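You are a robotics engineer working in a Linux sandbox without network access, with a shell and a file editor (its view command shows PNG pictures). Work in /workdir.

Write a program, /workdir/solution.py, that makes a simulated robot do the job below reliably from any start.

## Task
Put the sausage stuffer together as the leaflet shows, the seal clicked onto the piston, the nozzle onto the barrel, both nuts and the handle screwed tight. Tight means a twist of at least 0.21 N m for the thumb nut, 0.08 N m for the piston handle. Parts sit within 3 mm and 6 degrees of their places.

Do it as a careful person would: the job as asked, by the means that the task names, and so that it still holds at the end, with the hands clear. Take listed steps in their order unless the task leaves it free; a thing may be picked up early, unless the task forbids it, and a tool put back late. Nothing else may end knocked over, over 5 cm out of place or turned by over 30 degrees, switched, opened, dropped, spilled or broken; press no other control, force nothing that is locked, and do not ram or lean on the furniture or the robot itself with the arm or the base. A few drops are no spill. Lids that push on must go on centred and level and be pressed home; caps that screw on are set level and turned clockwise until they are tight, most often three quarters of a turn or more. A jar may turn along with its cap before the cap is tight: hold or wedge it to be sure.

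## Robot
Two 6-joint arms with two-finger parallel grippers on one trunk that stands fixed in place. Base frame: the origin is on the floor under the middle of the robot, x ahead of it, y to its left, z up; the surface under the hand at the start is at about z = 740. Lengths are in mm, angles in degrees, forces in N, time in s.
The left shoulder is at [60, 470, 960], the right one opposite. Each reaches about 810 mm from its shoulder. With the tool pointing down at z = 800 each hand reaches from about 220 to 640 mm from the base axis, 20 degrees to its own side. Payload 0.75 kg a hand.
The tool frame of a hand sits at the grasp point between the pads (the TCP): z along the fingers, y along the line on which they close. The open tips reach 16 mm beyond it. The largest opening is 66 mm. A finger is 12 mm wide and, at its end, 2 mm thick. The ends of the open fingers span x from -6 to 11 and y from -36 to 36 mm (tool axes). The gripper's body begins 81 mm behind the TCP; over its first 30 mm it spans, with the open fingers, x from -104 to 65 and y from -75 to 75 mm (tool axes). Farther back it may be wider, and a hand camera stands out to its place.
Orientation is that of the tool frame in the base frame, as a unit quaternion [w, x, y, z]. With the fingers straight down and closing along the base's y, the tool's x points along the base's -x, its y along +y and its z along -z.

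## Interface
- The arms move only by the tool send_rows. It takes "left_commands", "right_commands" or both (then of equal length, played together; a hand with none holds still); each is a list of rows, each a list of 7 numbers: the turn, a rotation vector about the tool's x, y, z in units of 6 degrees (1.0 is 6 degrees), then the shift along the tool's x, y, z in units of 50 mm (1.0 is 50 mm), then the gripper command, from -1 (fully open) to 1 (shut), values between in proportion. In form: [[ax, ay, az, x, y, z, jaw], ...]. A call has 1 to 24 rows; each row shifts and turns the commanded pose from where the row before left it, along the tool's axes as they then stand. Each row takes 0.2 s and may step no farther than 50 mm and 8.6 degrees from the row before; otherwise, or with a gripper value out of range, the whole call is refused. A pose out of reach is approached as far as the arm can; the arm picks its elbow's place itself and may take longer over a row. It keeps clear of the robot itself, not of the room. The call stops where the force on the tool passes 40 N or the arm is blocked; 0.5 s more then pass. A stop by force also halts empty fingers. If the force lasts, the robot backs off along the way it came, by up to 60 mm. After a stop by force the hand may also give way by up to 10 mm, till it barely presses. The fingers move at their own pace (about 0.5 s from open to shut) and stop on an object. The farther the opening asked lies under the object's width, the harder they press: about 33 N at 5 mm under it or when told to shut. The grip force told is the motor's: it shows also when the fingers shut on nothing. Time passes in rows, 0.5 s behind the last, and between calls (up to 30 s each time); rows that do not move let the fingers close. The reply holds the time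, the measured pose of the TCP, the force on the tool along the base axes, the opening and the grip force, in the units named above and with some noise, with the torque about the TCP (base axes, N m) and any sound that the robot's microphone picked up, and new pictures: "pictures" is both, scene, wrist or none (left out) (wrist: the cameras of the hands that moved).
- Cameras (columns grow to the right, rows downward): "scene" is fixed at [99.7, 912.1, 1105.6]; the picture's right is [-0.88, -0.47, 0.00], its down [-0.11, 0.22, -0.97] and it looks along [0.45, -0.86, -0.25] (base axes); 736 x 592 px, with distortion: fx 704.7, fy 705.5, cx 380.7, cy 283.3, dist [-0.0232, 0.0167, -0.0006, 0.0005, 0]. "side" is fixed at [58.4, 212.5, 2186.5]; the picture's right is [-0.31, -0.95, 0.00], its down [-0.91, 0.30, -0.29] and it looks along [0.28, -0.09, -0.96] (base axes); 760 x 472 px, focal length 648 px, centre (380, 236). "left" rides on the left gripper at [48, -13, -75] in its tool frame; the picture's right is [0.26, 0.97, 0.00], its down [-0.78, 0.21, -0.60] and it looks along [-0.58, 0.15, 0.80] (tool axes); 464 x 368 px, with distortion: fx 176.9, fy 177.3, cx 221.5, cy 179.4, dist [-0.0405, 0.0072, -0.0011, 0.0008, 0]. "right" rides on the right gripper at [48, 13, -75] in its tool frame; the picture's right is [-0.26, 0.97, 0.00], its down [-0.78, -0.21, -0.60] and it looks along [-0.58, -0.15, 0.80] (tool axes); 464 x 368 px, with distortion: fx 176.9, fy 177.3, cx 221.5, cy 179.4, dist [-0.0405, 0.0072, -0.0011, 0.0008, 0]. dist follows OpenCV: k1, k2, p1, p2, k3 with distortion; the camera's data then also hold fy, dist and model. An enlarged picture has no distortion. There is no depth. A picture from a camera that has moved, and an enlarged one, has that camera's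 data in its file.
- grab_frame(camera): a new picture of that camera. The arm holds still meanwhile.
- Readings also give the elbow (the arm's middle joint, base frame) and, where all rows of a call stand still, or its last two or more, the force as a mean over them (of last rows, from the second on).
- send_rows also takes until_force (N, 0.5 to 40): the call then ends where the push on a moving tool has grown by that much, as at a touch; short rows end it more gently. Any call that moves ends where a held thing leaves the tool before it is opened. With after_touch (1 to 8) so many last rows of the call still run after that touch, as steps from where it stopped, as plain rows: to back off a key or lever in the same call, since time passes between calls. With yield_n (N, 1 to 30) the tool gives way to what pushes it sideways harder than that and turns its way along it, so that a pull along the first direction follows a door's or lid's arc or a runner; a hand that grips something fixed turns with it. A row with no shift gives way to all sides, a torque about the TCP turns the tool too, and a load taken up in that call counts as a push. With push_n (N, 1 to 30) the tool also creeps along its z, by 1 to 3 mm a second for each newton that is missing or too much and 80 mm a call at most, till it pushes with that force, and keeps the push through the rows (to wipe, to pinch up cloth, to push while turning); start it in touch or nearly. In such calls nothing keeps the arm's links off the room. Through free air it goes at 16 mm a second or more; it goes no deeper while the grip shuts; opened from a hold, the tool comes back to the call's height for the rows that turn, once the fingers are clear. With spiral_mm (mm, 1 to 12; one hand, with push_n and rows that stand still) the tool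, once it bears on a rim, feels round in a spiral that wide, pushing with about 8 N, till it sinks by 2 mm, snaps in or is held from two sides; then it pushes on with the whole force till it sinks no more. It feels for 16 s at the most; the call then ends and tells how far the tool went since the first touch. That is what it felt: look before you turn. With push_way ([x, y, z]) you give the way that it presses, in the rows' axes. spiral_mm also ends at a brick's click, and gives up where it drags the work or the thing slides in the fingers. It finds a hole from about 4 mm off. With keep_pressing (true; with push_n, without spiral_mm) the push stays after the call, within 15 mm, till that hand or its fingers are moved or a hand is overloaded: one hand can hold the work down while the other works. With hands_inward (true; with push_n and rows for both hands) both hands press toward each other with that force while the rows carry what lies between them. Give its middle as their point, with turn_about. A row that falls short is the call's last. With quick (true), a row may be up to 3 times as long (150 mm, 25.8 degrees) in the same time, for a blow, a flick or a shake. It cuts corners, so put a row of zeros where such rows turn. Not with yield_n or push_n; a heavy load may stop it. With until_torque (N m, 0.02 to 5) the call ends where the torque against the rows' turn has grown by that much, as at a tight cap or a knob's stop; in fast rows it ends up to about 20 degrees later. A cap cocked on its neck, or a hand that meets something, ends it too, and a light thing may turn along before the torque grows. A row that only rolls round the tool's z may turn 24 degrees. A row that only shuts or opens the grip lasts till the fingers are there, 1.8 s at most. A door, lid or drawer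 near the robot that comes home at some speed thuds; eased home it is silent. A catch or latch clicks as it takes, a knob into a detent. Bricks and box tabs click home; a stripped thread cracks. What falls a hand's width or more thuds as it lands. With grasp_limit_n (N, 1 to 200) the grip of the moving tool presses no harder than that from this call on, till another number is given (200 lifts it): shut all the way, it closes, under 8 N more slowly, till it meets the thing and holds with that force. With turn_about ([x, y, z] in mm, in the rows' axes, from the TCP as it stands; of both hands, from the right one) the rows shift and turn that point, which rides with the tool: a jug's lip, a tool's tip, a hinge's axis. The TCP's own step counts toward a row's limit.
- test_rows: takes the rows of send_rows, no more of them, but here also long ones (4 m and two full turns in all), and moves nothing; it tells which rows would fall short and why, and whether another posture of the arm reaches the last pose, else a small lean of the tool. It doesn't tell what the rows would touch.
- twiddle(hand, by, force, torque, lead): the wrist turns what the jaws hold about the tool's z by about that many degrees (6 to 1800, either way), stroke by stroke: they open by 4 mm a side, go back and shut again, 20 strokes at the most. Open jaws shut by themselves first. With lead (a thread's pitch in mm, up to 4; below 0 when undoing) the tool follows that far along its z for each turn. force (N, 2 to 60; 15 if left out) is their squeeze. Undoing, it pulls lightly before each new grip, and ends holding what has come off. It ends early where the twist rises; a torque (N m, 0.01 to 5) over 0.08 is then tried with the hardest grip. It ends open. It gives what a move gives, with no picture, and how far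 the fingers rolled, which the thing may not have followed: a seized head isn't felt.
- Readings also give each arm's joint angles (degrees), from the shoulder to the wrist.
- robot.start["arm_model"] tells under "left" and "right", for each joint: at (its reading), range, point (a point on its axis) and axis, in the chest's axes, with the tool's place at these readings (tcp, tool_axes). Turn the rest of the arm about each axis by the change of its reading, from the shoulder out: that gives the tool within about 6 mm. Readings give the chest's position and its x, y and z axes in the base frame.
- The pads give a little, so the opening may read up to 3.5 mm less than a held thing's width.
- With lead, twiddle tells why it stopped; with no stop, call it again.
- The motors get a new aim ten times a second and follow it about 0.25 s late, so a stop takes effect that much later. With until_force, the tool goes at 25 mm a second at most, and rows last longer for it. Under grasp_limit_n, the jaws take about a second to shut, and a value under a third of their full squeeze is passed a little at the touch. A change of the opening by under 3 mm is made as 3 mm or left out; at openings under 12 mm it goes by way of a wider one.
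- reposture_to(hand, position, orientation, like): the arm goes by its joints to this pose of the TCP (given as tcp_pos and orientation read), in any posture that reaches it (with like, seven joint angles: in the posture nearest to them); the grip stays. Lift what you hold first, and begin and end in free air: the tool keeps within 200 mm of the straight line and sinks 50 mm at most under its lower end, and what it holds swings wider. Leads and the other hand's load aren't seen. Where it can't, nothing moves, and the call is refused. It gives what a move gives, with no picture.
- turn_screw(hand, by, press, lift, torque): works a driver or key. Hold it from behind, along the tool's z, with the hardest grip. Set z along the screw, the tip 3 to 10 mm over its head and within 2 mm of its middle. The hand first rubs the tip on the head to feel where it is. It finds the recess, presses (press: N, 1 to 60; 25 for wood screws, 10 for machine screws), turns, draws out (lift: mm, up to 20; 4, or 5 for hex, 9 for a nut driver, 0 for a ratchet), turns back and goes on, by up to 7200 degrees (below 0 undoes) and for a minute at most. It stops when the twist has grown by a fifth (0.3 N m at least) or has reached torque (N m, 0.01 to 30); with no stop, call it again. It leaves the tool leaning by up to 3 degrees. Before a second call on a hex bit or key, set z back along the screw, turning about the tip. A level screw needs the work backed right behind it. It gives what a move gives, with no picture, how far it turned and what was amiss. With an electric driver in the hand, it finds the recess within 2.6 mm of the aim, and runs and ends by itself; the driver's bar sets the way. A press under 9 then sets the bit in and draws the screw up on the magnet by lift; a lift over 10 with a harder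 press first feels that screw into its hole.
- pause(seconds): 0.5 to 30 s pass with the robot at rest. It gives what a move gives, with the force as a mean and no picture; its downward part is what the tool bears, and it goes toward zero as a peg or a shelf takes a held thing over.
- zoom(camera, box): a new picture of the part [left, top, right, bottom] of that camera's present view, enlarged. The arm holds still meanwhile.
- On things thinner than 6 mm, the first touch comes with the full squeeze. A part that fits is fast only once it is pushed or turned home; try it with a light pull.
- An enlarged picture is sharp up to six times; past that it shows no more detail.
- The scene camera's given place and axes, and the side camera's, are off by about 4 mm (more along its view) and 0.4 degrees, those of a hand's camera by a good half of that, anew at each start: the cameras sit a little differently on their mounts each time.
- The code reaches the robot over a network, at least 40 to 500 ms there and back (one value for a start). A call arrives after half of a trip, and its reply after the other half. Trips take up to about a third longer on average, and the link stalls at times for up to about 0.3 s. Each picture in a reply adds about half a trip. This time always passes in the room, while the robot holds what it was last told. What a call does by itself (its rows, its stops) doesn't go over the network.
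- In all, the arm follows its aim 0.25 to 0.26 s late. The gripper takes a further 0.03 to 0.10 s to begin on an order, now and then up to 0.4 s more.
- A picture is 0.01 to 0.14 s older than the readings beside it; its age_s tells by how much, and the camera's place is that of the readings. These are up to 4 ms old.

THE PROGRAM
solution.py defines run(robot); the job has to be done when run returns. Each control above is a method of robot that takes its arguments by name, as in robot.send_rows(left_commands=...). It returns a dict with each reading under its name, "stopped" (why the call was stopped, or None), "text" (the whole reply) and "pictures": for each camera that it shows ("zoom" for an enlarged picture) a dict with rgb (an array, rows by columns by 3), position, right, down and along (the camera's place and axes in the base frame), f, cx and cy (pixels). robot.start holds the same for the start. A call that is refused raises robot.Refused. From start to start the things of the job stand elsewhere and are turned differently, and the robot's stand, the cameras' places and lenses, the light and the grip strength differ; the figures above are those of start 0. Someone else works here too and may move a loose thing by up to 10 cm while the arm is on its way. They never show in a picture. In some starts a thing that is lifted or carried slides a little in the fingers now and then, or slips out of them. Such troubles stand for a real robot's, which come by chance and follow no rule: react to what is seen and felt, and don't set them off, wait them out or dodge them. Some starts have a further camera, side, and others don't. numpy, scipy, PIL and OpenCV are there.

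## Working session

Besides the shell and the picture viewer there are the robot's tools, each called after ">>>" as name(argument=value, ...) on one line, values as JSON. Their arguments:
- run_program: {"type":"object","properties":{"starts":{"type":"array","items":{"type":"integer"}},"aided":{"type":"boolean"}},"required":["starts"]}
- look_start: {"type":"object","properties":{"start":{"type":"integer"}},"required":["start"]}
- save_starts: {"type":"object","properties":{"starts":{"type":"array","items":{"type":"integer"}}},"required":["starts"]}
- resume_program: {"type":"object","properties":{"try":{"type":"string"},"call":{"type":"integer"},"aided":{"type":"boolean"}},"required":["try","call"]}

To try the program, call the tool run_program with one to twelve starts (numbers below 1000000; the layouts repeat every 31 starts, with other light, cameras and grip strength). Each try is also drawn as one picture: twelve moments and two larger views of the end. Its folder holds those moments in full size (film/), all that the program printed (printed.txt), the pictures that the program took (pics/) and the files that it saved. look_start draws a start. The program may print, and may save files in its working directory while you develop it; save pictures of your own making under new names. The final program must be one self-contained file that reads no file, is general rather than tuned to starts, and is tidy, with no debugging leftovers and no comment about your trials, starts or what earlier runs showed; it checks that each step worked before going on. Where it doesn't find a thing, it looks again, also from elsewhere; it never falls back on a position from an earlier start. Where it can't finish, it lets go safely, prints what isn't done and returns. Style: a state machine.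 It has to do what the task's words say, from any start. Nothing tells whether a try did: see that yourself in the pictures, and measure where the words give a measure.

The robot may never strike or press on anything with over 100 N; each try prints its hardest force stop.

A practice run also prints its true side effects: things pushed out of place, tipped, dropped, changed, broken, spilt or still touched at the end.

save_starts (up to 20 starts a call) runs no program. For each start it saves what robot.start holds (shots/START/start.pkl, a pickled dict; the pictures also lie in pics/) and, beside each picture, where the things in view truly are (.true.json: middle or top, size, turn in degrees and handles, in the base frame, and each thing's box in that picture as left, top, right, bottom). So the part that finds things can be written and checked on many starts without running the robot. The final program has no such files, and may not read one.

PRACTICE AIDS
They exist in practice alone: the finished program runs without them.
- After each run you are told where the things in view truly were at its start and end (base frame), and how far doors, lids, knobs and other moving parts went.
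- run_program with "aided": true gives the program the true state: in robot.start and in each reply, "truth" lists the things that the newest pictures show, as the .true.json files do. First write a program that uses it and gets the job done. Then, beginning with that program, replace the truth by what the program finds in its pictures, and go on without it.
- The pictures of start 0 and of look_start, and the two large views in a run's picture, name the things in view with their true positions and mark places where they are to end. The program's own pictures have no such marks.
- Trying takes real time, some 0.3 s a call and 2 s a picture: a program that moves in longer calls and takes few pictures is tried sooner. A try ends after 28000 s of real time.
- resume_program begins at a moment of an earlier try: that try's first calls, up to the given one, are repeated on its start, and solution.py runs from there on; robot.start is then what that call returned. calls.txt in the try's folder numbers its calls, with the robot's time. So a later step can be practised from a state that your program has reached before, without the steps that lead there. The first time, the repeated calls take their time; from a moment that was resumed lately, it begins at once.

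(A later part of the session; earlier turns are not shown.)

>>> run_program(starts=[7013,7014,7015,7016,7017,7018,7019,7020,7021,7022,7023,7024])

```text
start 7013: the program ran to its end; ended at 1318 s after 775 calls; force stops 0; side effects: none; picture: runs/083_start7013/film.png
truly, at the start (base frame, mm): stuffer base middle [440.0, -4.0, 826.0], turned 69.0 degrees; stuffer barrel middle [514.0, 374.0, 799.0], turned -92.0 degrees; stuffer piston middle [512.0, -375.0, 836.0], turned -90.0 degrees; guide bridge middle [412.0, -315.0, 751.0], turned -90.0 degrees; sausage nozzle middle [388.0, 243.0, 764.0], turned -92.0 degrees; piston seal middle [511.0, -255.0, 750.0], turned -90.0 degrees; thumb nut middle [332.0, 405.0, 754.0], turned 178.0 degrees; thumb nut middle [327.0, -430.0, 754.0], turned -138.0 degrees; piston handle middle [316.0, -198.0, 759.0], turned -65.0 degrees; parts tray middle [427.0, -315.0, 745.0], turned -90.0 degrees; parts tray middle [449.0, 316.0, 752.0], turned -92.0 degrees; oregano shaker middle [695.0, -251.0, 786.0], turned -90.0 degrees; fennel shaker middle [695.0, -327.0, 786.0], turned -90.0 degrees; checked napkin middle [761.0, -49.0, 764.0], its own corners [[666.0, -63.0, 741.0], [717.0, 34.0, 740.0], [800.0, 21.0, 741.0], [788.0, -180.0, 743.0]], 24% lying open; parts tray middle [695.0, -365.0, 745.0], turned -90.0 degrees; parmesan shaker middle [695.0, -403.0, 786.0], turned -90.0 degrees
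truly, at the end (base frame, mm): stuffer base middle [377.0, -47.0, 826.0], turned 116.0 degrees; stuffer barrel middle [392.0, -40.0, 814.0], turned 116.0 degrees; stuffer piston middle [377.0, -48.0, 855.0], turned -175.0 degrees; guide bridge middle [378.0, -48.0, 897.0], turned -64.0 degrees; sausage nozzle middle [472.0, -2.0, 781.0], turned 116.0 degrees; piston seal middle [377.0, -48.0, 777.0], turned -173.0 degrees; thumb nut middle [344.0, 20.0, 914.0], turned -68.0 degrees; thumb nut middle [410.0, -115.0, 914.0], turned 112.0 degrees; piston handle middle [377.0, -48.0, 953.0], turned -86.0 degrees; parts tray middle [427.0, -315.0, 745.0], turned -90.0 degrees; parts tray middle [449.0, 316.0, 752.0], turned -92.0 degrees
SURVEY
BASE
BASE
BASE
BASE
BARREL
NOZZLE
SEAL
trouble: the seal is not where it was
RECOVER
SEAL
PISTON
BRIDGE
NUT
NUT
HANDLE
CHECK
the stuffer is together

start 7014: the program ran to its end; ended at 1466 s after 776 calls; force stops 0; side effects: none; picture: runs/083_start7014/film.png
truly, at the start (base frame, mm): stuffer base middle [524.0, -51.0, 826.0], turned -113.0 degrees; stuffer barrel middle [531.0, 359.0, 799.0], turned -89.0 degrees; stuffer piston middle [311.0, -457.0, 836.0], turned 140.0 degrees; guide bridge middle [435.0, -393.0, 751.0], turned -104.0 degrees; sausage nozzle middle [413.0, 222.0, 764.0], turned -89.0 degrees; piston seal middle [538.0, -337.0, 750.0], turned 177.0 degrees; thumb nut middle [555.0, 285.0, 754.0], turned 92.0 degrees; thumb nut middle [318.0, -326.0, 754.0], turned 57.0 degrees; piston handle middle [414.0, -289.0, 759.0], turned -109.0 degrees; parts tray middle [450.0, -397.0, 745.0], turned -104.0 degrees; oregano shaker middle [695.0, -301.0, 786.0], turned -90.0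 degrees; parts tray middle [470.0, 298.0, 752.0], turned -89.0 degrees
truly, at the end (base frame, mm): stuffer base middle [372.0, -42.0, 826.0], turned -60.0 degrees; stuffer barrel middle [358.0, -50.0, 814.0], turned -61.0 degrees; stuffer piston middle [372.0, -42.0, 855.0], turned 25.0 degrees; guide bridge middle [373.0, -42.0, 897.0], turned -60.0 degrees; sausage nozzle middle [280.0, -93.0, 781.0], turned -61.0 degrees; piston seal middle [372.0, -42.0, 777.0], turned -106.0 degrees; thumb nut middle [334.0, 23.0, 914.0], turned -123.0 degrees; thumb nut middle [410.0, -106.0, 914.0], turned 158.0 degrees; piston handle middle [372.0, -42.0, 953.0], turned 155.0 degrees; parts tray middle [450.0, -397.0, 745.0], turned -104.0 degrees; parts tray middle [469.0, 298.0, 752.0], turned -89.0 degrees
SURVEY
BASE
BASE
BASE
BASE
BASE
BARREL
NOZZLE
SEAL
PISTON
BRIDGE
NUT
trouble: the first nut is not where it was
RECOVER
NUT
NUT
HANDLE
CHECK
the stuffer is together

start 7015: the program ran to its end; ended at 1197 s after 761 calls; force stops 0; side effects: none; picture: runs/083_start7015/film.png
truly, at the start (base frame, mm): stuffer base middle [447.0, 64.0, 826.0], turned -50.0 degrees; stuffer barrel middle [472.0, 423.0, 799.0], turned -95.0 degrees; stuffer piston middle [472.0, -312.0, 836.0], turned 84.0 degrees; guide bridge middle [381.0, -281.0, 751.0], turned -78.0 degrees; sausage nozzle middle [338.0, 300.0, 764.0], turned -95.0 degrees; piston seal middle [475.0, -207.0, 750.0], turned -89.0 degrees; thumb nut middle [532.0, 301.0, 754.0], turned 144.0 degrees; thumb nut middle [272.0, -374.0, 754.0], turned -125.0 degrees; piston handle middle [260.0, -213.0, 759.0], turned -74.0 degrees; parts tray middle [391.0, -268.0, 745.0],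 turned -89.0 degrees; parts tray middle [403.0, 369.0, 752.0], turned -95.0 degrees; oregano shaker middle [645.0, -201.0, 786.0], turned -90.0 degrees; fennel shaker middle [645.0, -277.0, 786.0], turned -90.0 degrees
truly, at the end (base frame, mm): stuffer base middle [330.0, -9.0, 826.0], turned -141.0 degrees; stuffer barrel middle [319.0, 4.0, 814.0], turned -142.0 degrees; stuffer piston middle [329.0, -10.0, 855.0], turned -131.0 degrees; guide bridge middle [329.0, -9.0, 897.0], turned -141.0 degrees; sausage nozzle middle [265.0, 74.0, 781.0], turned -142.0 degrees; piston seal middle [329.0, -10.0, 777.0], turned 26.0 degrees; thumb nut middle [388.0, 38.0, 914.0], turned 14.0 degrees; thumb nut middle [271.0, -57.0, 914.0], turned -6.0 degrees; piston handle middle [329.0, -10.0, 953.0], turned 98.0 degrees; parts tray middle [403.0, 369.0, 752.0], turned -95.0 degrees; parts tray middle [391.0, -268.0, 745.0], turned -89.0 degrees; chili shaker middle [645.0, -429.0, 786.0], turned -90.0 degrees; parmesan shaker middle [645.0, -353.0, 786.0], turned -90.0 degrees
SURVEY
BASE
BASE
BASE
BASE
BARREL
NOZZLE
SEAL
PISTON
BRIDGE
NUT
NUT
HANDLE
CHECK
the stuffer is together

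start 7016: the program ran to its end; ended at 1169 s after 754 calls; force stops 0; side effects: none; picture: runs/083_start7016/film.png
truly, at the start (base frame, mm): stuffer base middle [379.0, 87.0, 826.0], turned 14.0 degrees; stuffer barrel middle [490.0, 458.0, 799.0], turned -91.0 degrees; stuffer piston middle [431.0, -382.0, 836.0], turned -14.0 degrees; guide bridge middle [358.0, -300.0, 751.0], turned -94.0 degrees; sausage nozzle middle [367.0, 325.0, 764.0], turned -91.0 degrees; piston seal middle [460.0, -210.0, 750.0], turned -91.0 degrees; thumb nut middle [378.0, 480.0, 754.0], turned 149.0 degrees; thumb nut middle [294.0, -321.0, 754.0], turned 131.0 degrees; piston handle middle [268.0, -190.0, 759.0], turned -145.0 degrees; parts tray middle [373.0, -301.0, 745.0], turned -94.0 degrees; parts tray middle [426.0, 399.0, 752.0], turned -91.0 degrees
truly, at the end (base frame, mm): stuffer base middle [289.0, 11.0, 826.0], turned 81.0 degrees; stuffer barrel middle [305.0, 8.0, 814.0], turned 80.0 degrees; stuffer piston middle [290.0, 11.0, 855.0], turned -52.0 degrees; guide bridge middle [289.0, 11.0, 897.0], turned -99.0 degrees; sausage nozzle middle [393.0, -7.0, 781.0], turned 80.0 degrees; piston seal middle [290.0, 11.0, 777.0], turned 22.0 degrees; thumb nut middle [301.0, 85.0, 914.0], turned 178.0 degrees; thumb nut middle [278.0, -63.0, 914.0], turned -63.0 degrees; piston handle middle [290.0, 11.0, 953.0], turned -103.0 degrees; parts tray middle [426.0, 399.0, 752.0], turned -91.0 degrees; parts tray middle [373.0, -301.0, 745.0], turned -94.0 degrees; chili shaker middle [645.0, -429.0, 786.0], turned -90.0 degrees; parmesan shaker middle [645.0, -353.0, 786.0], turned -90.0 degrees
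SURVEY
BASE
BASE
BASE
BARREL
NOZZLE
SEAL
PISTON
BRIDGE
NUT
NUT
HANDLE
CHECK
the stuffer is together

start 7017: the program ran to its end; ended at 1131 s after 758 calls; force stops 0; side effects: none; picture: runs/083_start7017/film.png
truly, at the start (base frame, mm): stuffer base middle [391.0, 51.0, 826.0], turned 139.0 degrees; stuffer barrel middle [453.0, 466.0, 799.0], turned -87.0 degrees; stuffer piston middle [474.0, -361.0, 836.0], turned -87.0 degrees; guide bridge middle [375.0, -270.0, 751.0], turned 86.0 degrees; sausage nozzle middle [339.0, 326.0, 764.0], turned -87.0 degrees; piston seal middle [467.0, -241.0, 750.0], turned -87.0 degrees; thumb nut middle [270.0, 406.0, 754.0], turned 91.0 degrees; thumb nut middle [302.0, -346.0, 754.0], turned 26.0 degrees; piston handle middle [243.0, -308.0, 759.0], turned -90.0 degrees; parts tray middle [393.0, 403.0, 752.0], turned -87.0 degrees; leaflet middle [690.0, 407.0, 873.0], turned -95.0 degrees; parts tray middle [386.0, -306.0, 745.0], turned -87.0 degrees; checked napkin middle [711.0, 1.0, 764.0], its own corners [[616.0, -13.0, 741.0], [667.0, 84.0, 740.0], [750.0, 71.0, 741.0], [738.0, -130.0, 743.0]], 24% lying open
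truly, at the end (base frame, mm): stuffer base middle [321.0, 4.0, 826.0], turned 88.0 degrees; stuffer barrel middle [338.0, 4.0, 814.0], turned 87.0 degrees; stuffer piston middle [322.0, 4.0, 855.0], turned 45.0 degrees; guide bridge middle [321.0, 4.0, 897.0], turned 88.0 degrees; sausage nozzle middle [426.0, -2.0, 781.0], turned 87.0 degrees; piston seal middle [322.0, 4.0, 777.0], turned 53.0 degrees; thumb nut middle [323.0, 79.0, 914.0], turned -178.0 degrees; thumb nut middle [319.0, -71.0, 914.0], turned -176.0 degrees; piston handle middle [322.0, 4.0, 953.0], turned 113.0 degrees; parts tray middle [393.0, 403.0, 752.0], turned -87.0 degrees; parts tray middle [385.0, -305.0, 745.0], turned -87.0 degrees; chili shaker middle [645.0, -429.0, 786.0], turned -90.0 degrees; parmesan shaker middle [645.0, -353.0, 786.0], turned -90.0 degrees; leaflet middle [690.0, 407.0, 873.0], turned -95.0 degrees
SURVEY
BASE
BASE
BARREL
NOZZLE
SEAL
PISTON
BRIDGE
NUT
trouble: the first nut is not where it was
RECOVER
NUT
NUT
HANDLE
CHECK
the stuffer is together

start 7018: the program ran to its end; ended at 1170 s after 767 calls; force stops 0; side effects: none; picture: runs/083_start7018/film.png
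truly, at the start (base frame, mm): stuffer base middle [420.0, 57.0, 826.0], turned 170.0 degrees; stuffer barrel middle [461.0, 447.0, 799.0], turned -99.0 degrees; stuffer piston middle [462.0, -317.0, 836.0], turned -176.0 degrees; guide bridge middle [384.0, -274.0, 751.0], turned -90.0 degrees; sausage nozzle middle [320.0, 332.0, 764.0], turned -99.0 degrees; piston seal middle [469.0, -196.0, 750.0], turned 65.0 degrees; thumb nut middle [254.0, 475.0, 754.0], turned 8.0 degrees; thumb nut middle [326.0, -182.0, 754.0], turned -1.0 degrees; piston handle middle [284.0, -267.0, 759.0], turned 93.0 degrees; parts tray middle [389.0, 398.0, 752.0], turned -99.0 degrees; parts tray middle [399.0, -274.0, 745.0], turned -90.0 degrees; leaflet middle [721.0, 356.0, 873.0], turned -86.0 degrees
truly, at the end (base frame, mm): stuffer base middle [332.0, -40.0, 826.0], turned 170.0 degrees; stuffer barrel middle [336.0, -24.0, 814.0], turned 168.0 degrees; stuffer piston middle [332.0, -41.0, 855.0], turned -162.0 degrees; guide bridge middle [332.0, -40.0, 897.0], turned 170.0 degrees; sausage nozzle middle [354.0, 62.0, 781.0], turned 168.0 degrees; piston seal middle [332.0, -41.0, 777.0], turned 42.0 degrees; thumb nut middle [259.0, -27.0, 914.0], turned 44.0 degrees; thumb nut middle [406.0, -54.0, 914.0], turned 168.0 degrees; piston handle middle [332.0, -41.0, 953.0], turned 88.0 degrees; parts tray middle [389.0, 398.0, 752.0], turned -99.0 degrees; parts tray middle [399.0, -274.0, 745.0], turned -90.0 degrees; chili shaker middle [645.0, -429.0, 786.0], turned -90.0 degrees; parmesan shaker middle [645.0, -353.0, 786.0], turned -90.0 degrees
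SURVEY
BASE
BASE
BASE
BASE
BASE
BASE
BARREL
NOZZLE
SEAL
PISTON
BRIDGE
NUT
NUT
HANDLE
trouble: the handle is not where it was
RECOVER
HANDLE
CHECK
the stuffer is together

start 7019: the program ran to its end; ended at 1238 s after 747 calls; force stops 0; side effects: none; picture: runs/083_start7019/film.png
truly, at the start (base frame, mm): stuffer base middle [459.0, -98.0, 826.0], turned -92.0 degrees; stuffer barrel middle [510.0, 293.0, 799.0], turned -81.0 degrees; stuffer piston middle [518.0, -435.0, 836.0], turned -116.0 degrees; guide bridge middle [430.0, -412.0, 751.0], turned -90.0 degrees; sausage nozzle middle [410.0, 141.0, 764.0], turned -81.0 degrees; piston seal middle [518.0, -323.0, 750.0], turned 131.0 degrees; thumb nut middle [392.0, 251.0, 754.0], turned -64.0 degrees; thumb nut middle [300.0, -527.0, 754.0], turned -155.0 degrees; piston handle middle [309.0, -251.0, 755.0], turned -35.0 degrees; parts tray middle [456.0, 224.0, 752.0], turned -81.0 degrees; parts tray middle [445.0, -412.0, 745.0], turned -90.0 degrees; leaflet middle [756.0, 203.0, 873.0], turned -92.0 degrees
truly, at the end (base frame, mm): stuffer base middle [406.0, -57.0, 826.0], turned -62.0 degrees; stuffer barrel middle [391.0, -65.0, 814.0], turned -62.0 degrees; stuffer piston middle [406.0, -57.0, 855.0], turned 1.0 degrees; guide bridge middle [406.0, -57.0, 897.0], turned -62.0 degrees; sausage nozzle middle [313.0, -106.0, 781.0], turned -62.0 degrees; piston seal middle [406.0, -57.0, 777.0], turned 66.0 degrees; thumb nut middle [371.0, 9.0, 914.0], turned 73.0 degrees; thumb nut middle [442.0, -123.0, 914.0], turned 55.0 degrees; piston handle middle [406.0, -57.0, 953.0], turned -89.0 degrees; parts tray middle [445.0, -412.0, 745.0], turned -90.0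 degrees; parts tray middle [456.0, 224.0, 752.0], turned -81.0 degrees
SURVEY
BASE
BASE
BARREL
NOZZLE
SEAL
PISTON
BRIDGE
trouble: the bridge slipped out of the right hand
RECOVER
BRIDGE
NUT
NUT
HANDLE
CHECK
the stuffer is together

start 7020: the program ran to its end; ended at 1123 s after 720 calls; force stops 0; side effects: none; picture: runs/083_start7020/film.png
truly, at the start (base frame, mm): stuffer base middle [437.0, -32.0, 826.0], turned -111.0 degrees; stuffer barrel middle [473.0, 348.0, 799.0], turned -91.0 degrees; stuffer piston middle [478.0, -413.0, 836.0], turned -81.0 degrees; guide bridge middle [370.0, -369.0, 751.0], turned -81.0 degrees; sausage nozzle middle [350.0, 215.0, 764.0], turned -91.0 degrees; piston seal middle [455.0, -256.0, 750.0], turned -46.0 degrees; thumb nut middle [278.0, 337.0, 754.0], turned -128.0 degrees; thumb nut middle [305.0, -398.0, 754.0], turned -40.0 degrees; piston handle middle [270.0, -272.0, 759.0], turned 136.0 degrees; parts tray middle [409.0, 289.0, 752.0], turned -91.0 degrees; parts tray middle [385.0, -367.0, 745.0], turned -81.0 degrees; leaflet middle [701.0, 248.0, 873.0], turned -90.0 degrees; oregano shaker middle [645.0, -301.0, 786.0], turned -90.0 degrees
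truly, at the end (base frame, mm): stuffer base middle [310.0, -10.0, 826.0], turned -145.0 degrees; stuffer barrel middle [301.0, 4.0, 814.0], turned -147.0 degrees; stuffer piston middle [310.0, -11.0, 855.0], turned 66.0 degrees; guide bridge middle [310.0, -10.0, 897.0], turned -145.0 degrees; sausage nozzle middle [253.0, 78.0, 781.0], turned -147.0 degrees; piston seal middle [310.0, -11.0, 777.0], turned 90.0 degrees; thumb nut middle [372.0, 33.0, 914.0], turned -50.0 degrees; thumb nut middle [249.0, -53.0, 914.0], turned 69.0 degrees; piston handle middle [310.0, -11.0, 953.0], turned -44.0 degrees; parts tray middle [388.0, -366.0, 745.0], turned -81.0 degrees; parts tray middle [408.0, 290.0, 752.0], turned -91.0 degrees; parmesan shaker middle [645.0, -453.0, 786.0], turned -90.0 degrees; fennel shaker middle [645.0, -377.0, 786.0], turned -90.0 degrees
SURVEY
BASE
BASE
BASE
BASE
BARREL
NOZZLE
SEAL
PISTON
BRIDGE
NUT
NUT
HANDLE
CHECK
the stuffer is together

start 7021: the program ran to its end; ended at 1122 s after 751 calls; force stops 0; side effects: none; picture: runs/083_start7021/film.png
truly, at the start (base frame, mm): stuffer base middle [519.0, 16.0, 826.0], turned 97.0 degrees; stuffer barrel middle [517.0, 373.0, 799.0], turned -89.0 degrees; stuffer piston middle [512.0, -404.0, 836.0], turned -86.0 degrees; guide bridge middle [408.0, -351.0, 751.0], turned -86.0 degrees; sausage nozzle middle [397.0, 236.0, 764.0], turned -89.0 degrees; piston seal middle [491.0, -290.0, 750.0], turned 89.0 degrees; thumb nut middle [394.0, 383.0, 754.0], turned -37.0 degrees; thumb nut middle [291.0, -427.0, 754.0], turned 15.0 degrees; piston handle middle [350.0, -330.0, 759.0], turned 92.0 degrees; parts tray middle [423.0, -350.0, 745.0], turned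 -86.0 degrees; parts tray middle [454.0, 312.0, 752.0], turned -89.0 degrees
truly, at the end (base frame, mm): stuffer base middle [337.0, -82.0, 826.0], turned 115.0 degrees; stuffer barrel middle [351.0, -75.0, 814.0], turned 115.0 degrees; stuffer piston middle [337.0, -82.0, 855.0], turned -50.0 degrees; guide bridge middle [336.0, -81.0, 897.0], turned 115.0 degrees; sausage nozzle middle [432.0, -38.0, 781.0], turned 115.0 degrees; piston seal middle [337.0, -82.0, 777.0], turned -60.0 degrees; thumb nut middle [305.0, -14.0, 914.0], turned -10.0 degrees; thumb nut middle [368.0, -150.0, 914.0], turned 151.0 degrees; piston handle middle [336.0, -82.0, 953.0], turned 60.0 degrees; parts tray middle [423.0, -350.0, 745.0], turned -86.0 degrees; parts tray middle [454.0, 312.0, 752.0], turned -89.0 degrees
SURVEY
BASE
BASE
BASE
BASE
BARREL
NOZZLE
SEAL
PISTON
BRIDGE
NUT
NUT
HANDLE
CHECK
the stuffer is together

start 7022: the program ran to its end; ended at 1359 s after 868 calls; force stops 0; side effects: none; picture: runs/083_start7022/film.png
truly, at the start (base frame, mm): stuffer base middle [518.0, 74.0, 826.0], turned 110.0 degrees; stuffer barrel middle [570.0, 421.0, 799.0], turned -92.0 degrees; stuffer piston middle [556.0, -350.0, 836.0], turned -92.0 degrees; guide bridge middle [459.0, -286.0, 751.0], turned -92.0 degrees; sausage nozzle middle [444.0, 291.0, 764.0], turned -92.0 degrees; piston seal middle [567.0, -222.0, 750.0], turned -39.0 degrees; thumb nut middle [378.0, 404.0, 754.0], turned -92.0 degrees; thumb nut middle [366.0, -75.0, 750.0], turned 7.0 degrees; piston handle middle [359.0, -325.0, 759.0], turned -149.0 degrees; parts tray middle [474.0, -287.0, 745.0], turned -92.0 degrees; parts tray middle [505.0, 363.0, 752.0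], turned -92.0 degrees
truly, at the end (base frame, mm): stuffer base middle [397.0, 108.0, 826.0], turned 97.0 degrees; stuffer barrel middle [413.0, 111.0, 814.0], turned 96.0 degrees; stuffer piston middle [396.0, 109.0, 855.0], turned -20.0 degrees; guide bridge middle [397.0, 109.0, 897.0], turned -83.0 degrees; sausage nozzle middle [501.0, 120.0, 781.0], turned 96.0 degrees; piston seal middle [396.0, 109.0, 777.0], turned 11.0 degrees; thumb nut middle [388.0, 183.0, 914.0], turned -49.0 degrees; thumb nut middle [406.0, 34.0, 914.0], turned -49.0 degrees; piston handle middle [396.0, 109.0, 953.0], turned 170.0 degrees; parts tray middle [505.0, 363.0, 752.0], turned -92.0 degrees; parts tray middle [474.0, -287.0, 745.0], turned -92.0 degrees
SURVEY
BASE
BASE
BASE
BASE
BASE
BARREL
NOZZLE
SEAL
PISTON
BRIDGE
trouble: the bridge is not where it was
RECOVER
BRIDGE
NUT
NUT
HANDLE
CHECK
the stuffer is together

start 7023: the program ran to its end; ended at 1177 s after 801 calls; force stops 0; side effects: none; picture: runs/083_start7023/film.png
truly, at the start (base frame, mm): stuffer base middle [425.0, 28.0, 826.0], turned 62.0 degrees; stuffer barrel middle [437.0, 392.0, 799.0], turned -92.0 degrees; stuffer piston middle [399.0, -386.0, 836.0], turned -83.0 degrees; guide bridge middle [323.0, -317.0, 751.0], turned -84.0 degrees; sausage nozzle middle [312.0, 261.0, 764.0], turned -92.0 degrees; piston seal middle [416.0, -247.0, 750.0], turned -84.0 degrees; thumb nut middle [227.0, 338.0, 754.0], turned -106.0 degrees; thumb nut middle [251.0, -350.0, 754.0], turned -133.0 degrees; piston handle middle [236.0, -219.0, 759.0], turned -105.0 degrees; parts tray middle [338.0, -316.0, 745.0], turned -84.0 degrees; parts tray middle [372.0, 334.0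, 752.0], turned -92.0 degrees
truly, at the end (base frame, mm): stuffer base middle [344.0, -21.0, 826.0], turned 108.0 degrees; stuffer barrel middle [360.0, -16.0, 814.0], turned 106.0 degrees; stuffer piston middle [343.0, -21.0, 855.0], turned 171.0 degrees; guide bridge middle [344.0, -21.0, 897.0], turned -71.0 degrees; sausage nozzle middle [444.0, 9.0, 781.0], turned 106.0 degrees; piston seal middle [343.0, -21.0, 777.0], turned 16.0 degrees; thumb nut middle [321.0, 50.0, 914.0], turned -56.0 degrees; thumb nut middle [367.0, -93.0, 914.0], turned 45.0 degrees; piston handle middle [343.0, -21.0, 953.0], turned -60.0 degrees; parts tray middle [338.0, -316.0, 745.0], turned -84.0 degrees; parts tray middle [372.0, 334.0, 752.0], turned -92.0 degrees; parmesan shaker middle [595.0, -403.0, 786.0], turned -90.0 degrees; chili shaker middle [595.0, -479.0, 786.0], turned -90.0 degrees; fennel shaker middle [595.0, -327.0, 786.0], turned -90.0 degrees; oregano shaker middle [595.0, -251.0, 786.0], turned -90.0 degrees; parts tray middle [595.0, -365.0, 745.0], turned -90.0 degrees
SURVEY
BASE
BASE
BASE
BASE
BARREL
NOZZLE
SEAL
PISTON
BRIDGE
NUT
NUT
HANDLE
CHECK
the stuffer is together

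start 7024: the program ran to its end; ended at 1505 s after 825 calls; force stops 0; side effects: none; picture: runs/083_start7024/film.png
truly, at the start (base frame, mm): stuffer base middle [486.0, 154.0, 826.0], turned 174.0 degrees; stuffer barrel middle [510.0, 474.0, 799.0], turned -97.0 degrees; stuffer piston middle [514.0, -293.0, 836.0], turned -22.0 degrees; guide bridge middle [434.0, -226.0, 751.0], turned -87.0 degrees; sausage nozzle middle [374.0, 354.0, 764.0], turned -97.0 degrees; piston seal middle [507.0, -134.0, 750.0], turned 165.0 degrees; thumb nut middle [468.0, 363.0, 754.0], turned -45.0 degrees; thumb nut middle [412.0, -45.0, 750.0], turned -84.0 degrees; piston handle middle [332.0, -130.0, 759.0], turned -1.0 degrees; parts tray middle [440.0, 422.0, 752.0], turned -97.0 degrees; parts tray middle [449.0, -225.0, 745.0], turned -87.0 degrees
truly, at the end (base frame, mm): stuffer base middle [371.0, 57.0, 826.0], turned -144.0 degrees; stuffer barrel middle [362.0, 71.0, 814.0], turned -145.0 degrees; stuffer piston middle [372.0, 57.0, 855.0], turned 55.0 degrees; guide bridge middle [372.0, 57.0, 897.0], turned -143.0 degrees; sausage nozzle middle [311.0, 143.0, 781.0], turned -145.0 degrees; piston seal middle [372.0, 57.0, 777.0], turned -150.0 degrees; thumb nut middle [311.0, 13.0, 914.0], turned 37.0 degrees; thumb nut middle [432.0, 102.0, 914.0], turned 132.0 degrees; piston handle middle [372.0, 57.0, 953.0], turned 65.0 degrees; parts tray middle [440.0, 422.0, 752.0], turned -97.0 degrees; parts tray middle [449.0, -225.0, 745.0], turned -87.0 degrees
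SURVEY
BASE
trouble: the base is not where it was drawn to
RECOVER
BASE
BASE
BARREL
NOZZLE
SEAL
PISTON
BRIDGE
NUT
trouble: the first nut is not where it was
RECOVER
NUT
NUT
HANDLE
CHECK
the stuffer is together
```

View /workdir/runs/083_start7024/film.png

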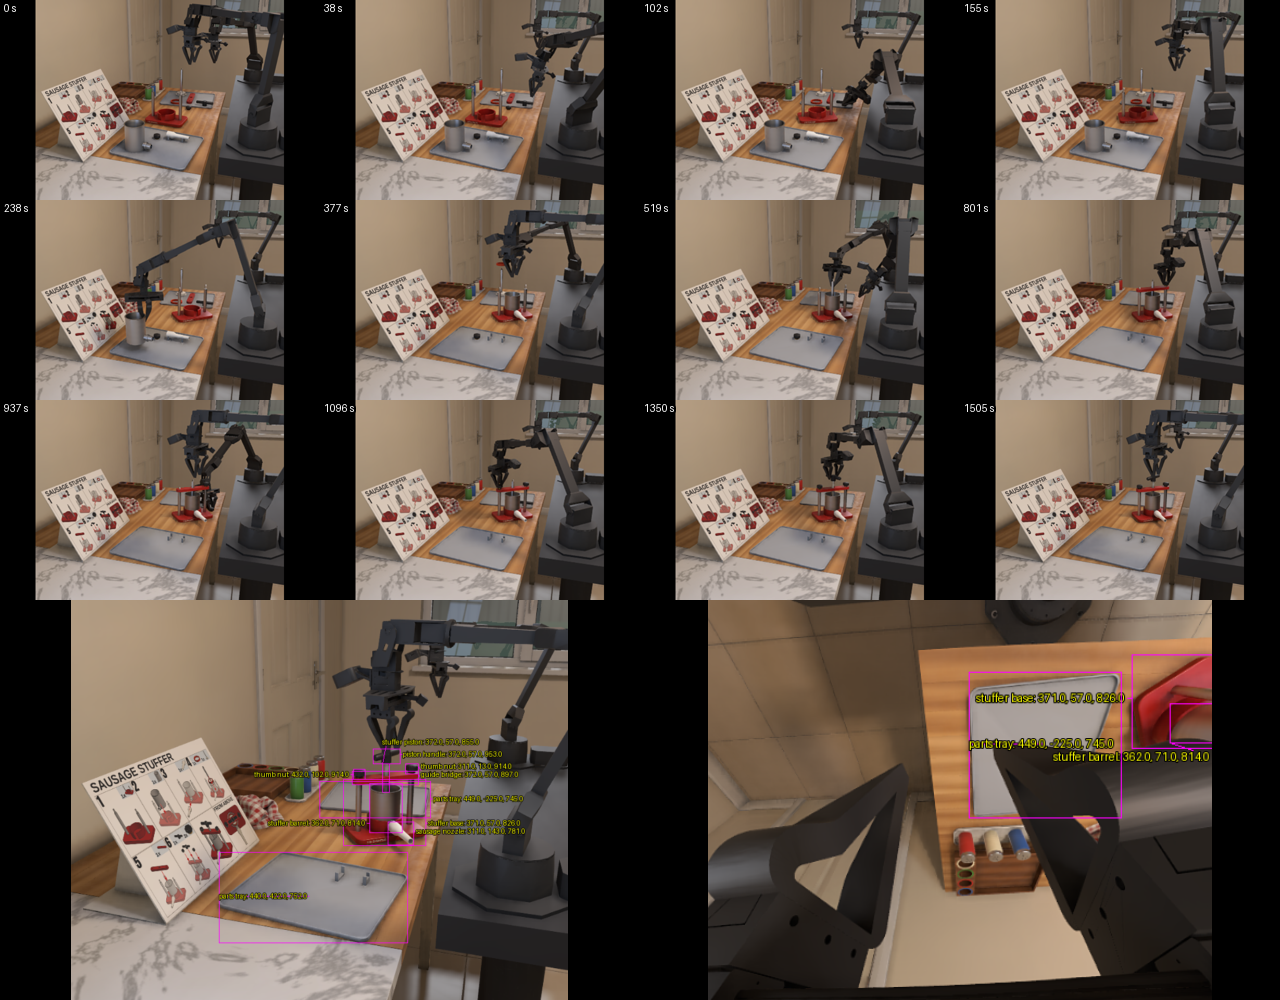

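```bash
cd /workdir && cmp solution.py runs/083_start7024/solution.py && echo "solution.py is the tested file"; sed -n 1,8p solution.py; grep -niE "#.*(start [0-9]|trial|\btry [0-9]|debug|run [0-9])" solution.py
```

```text
solution.py is the tested file
"""Puts the sausage stuffer together.

The parts are found and followed by fitting their outlines to enlarged pictures. A Kalman filter holds
their poses together with the errors of both arms. The state machine `Job`, at the end of the file, goes
through the leaflet's steps, checks each one, and after any trouble looks again and goes on from there.
"""
import copy
import math
```

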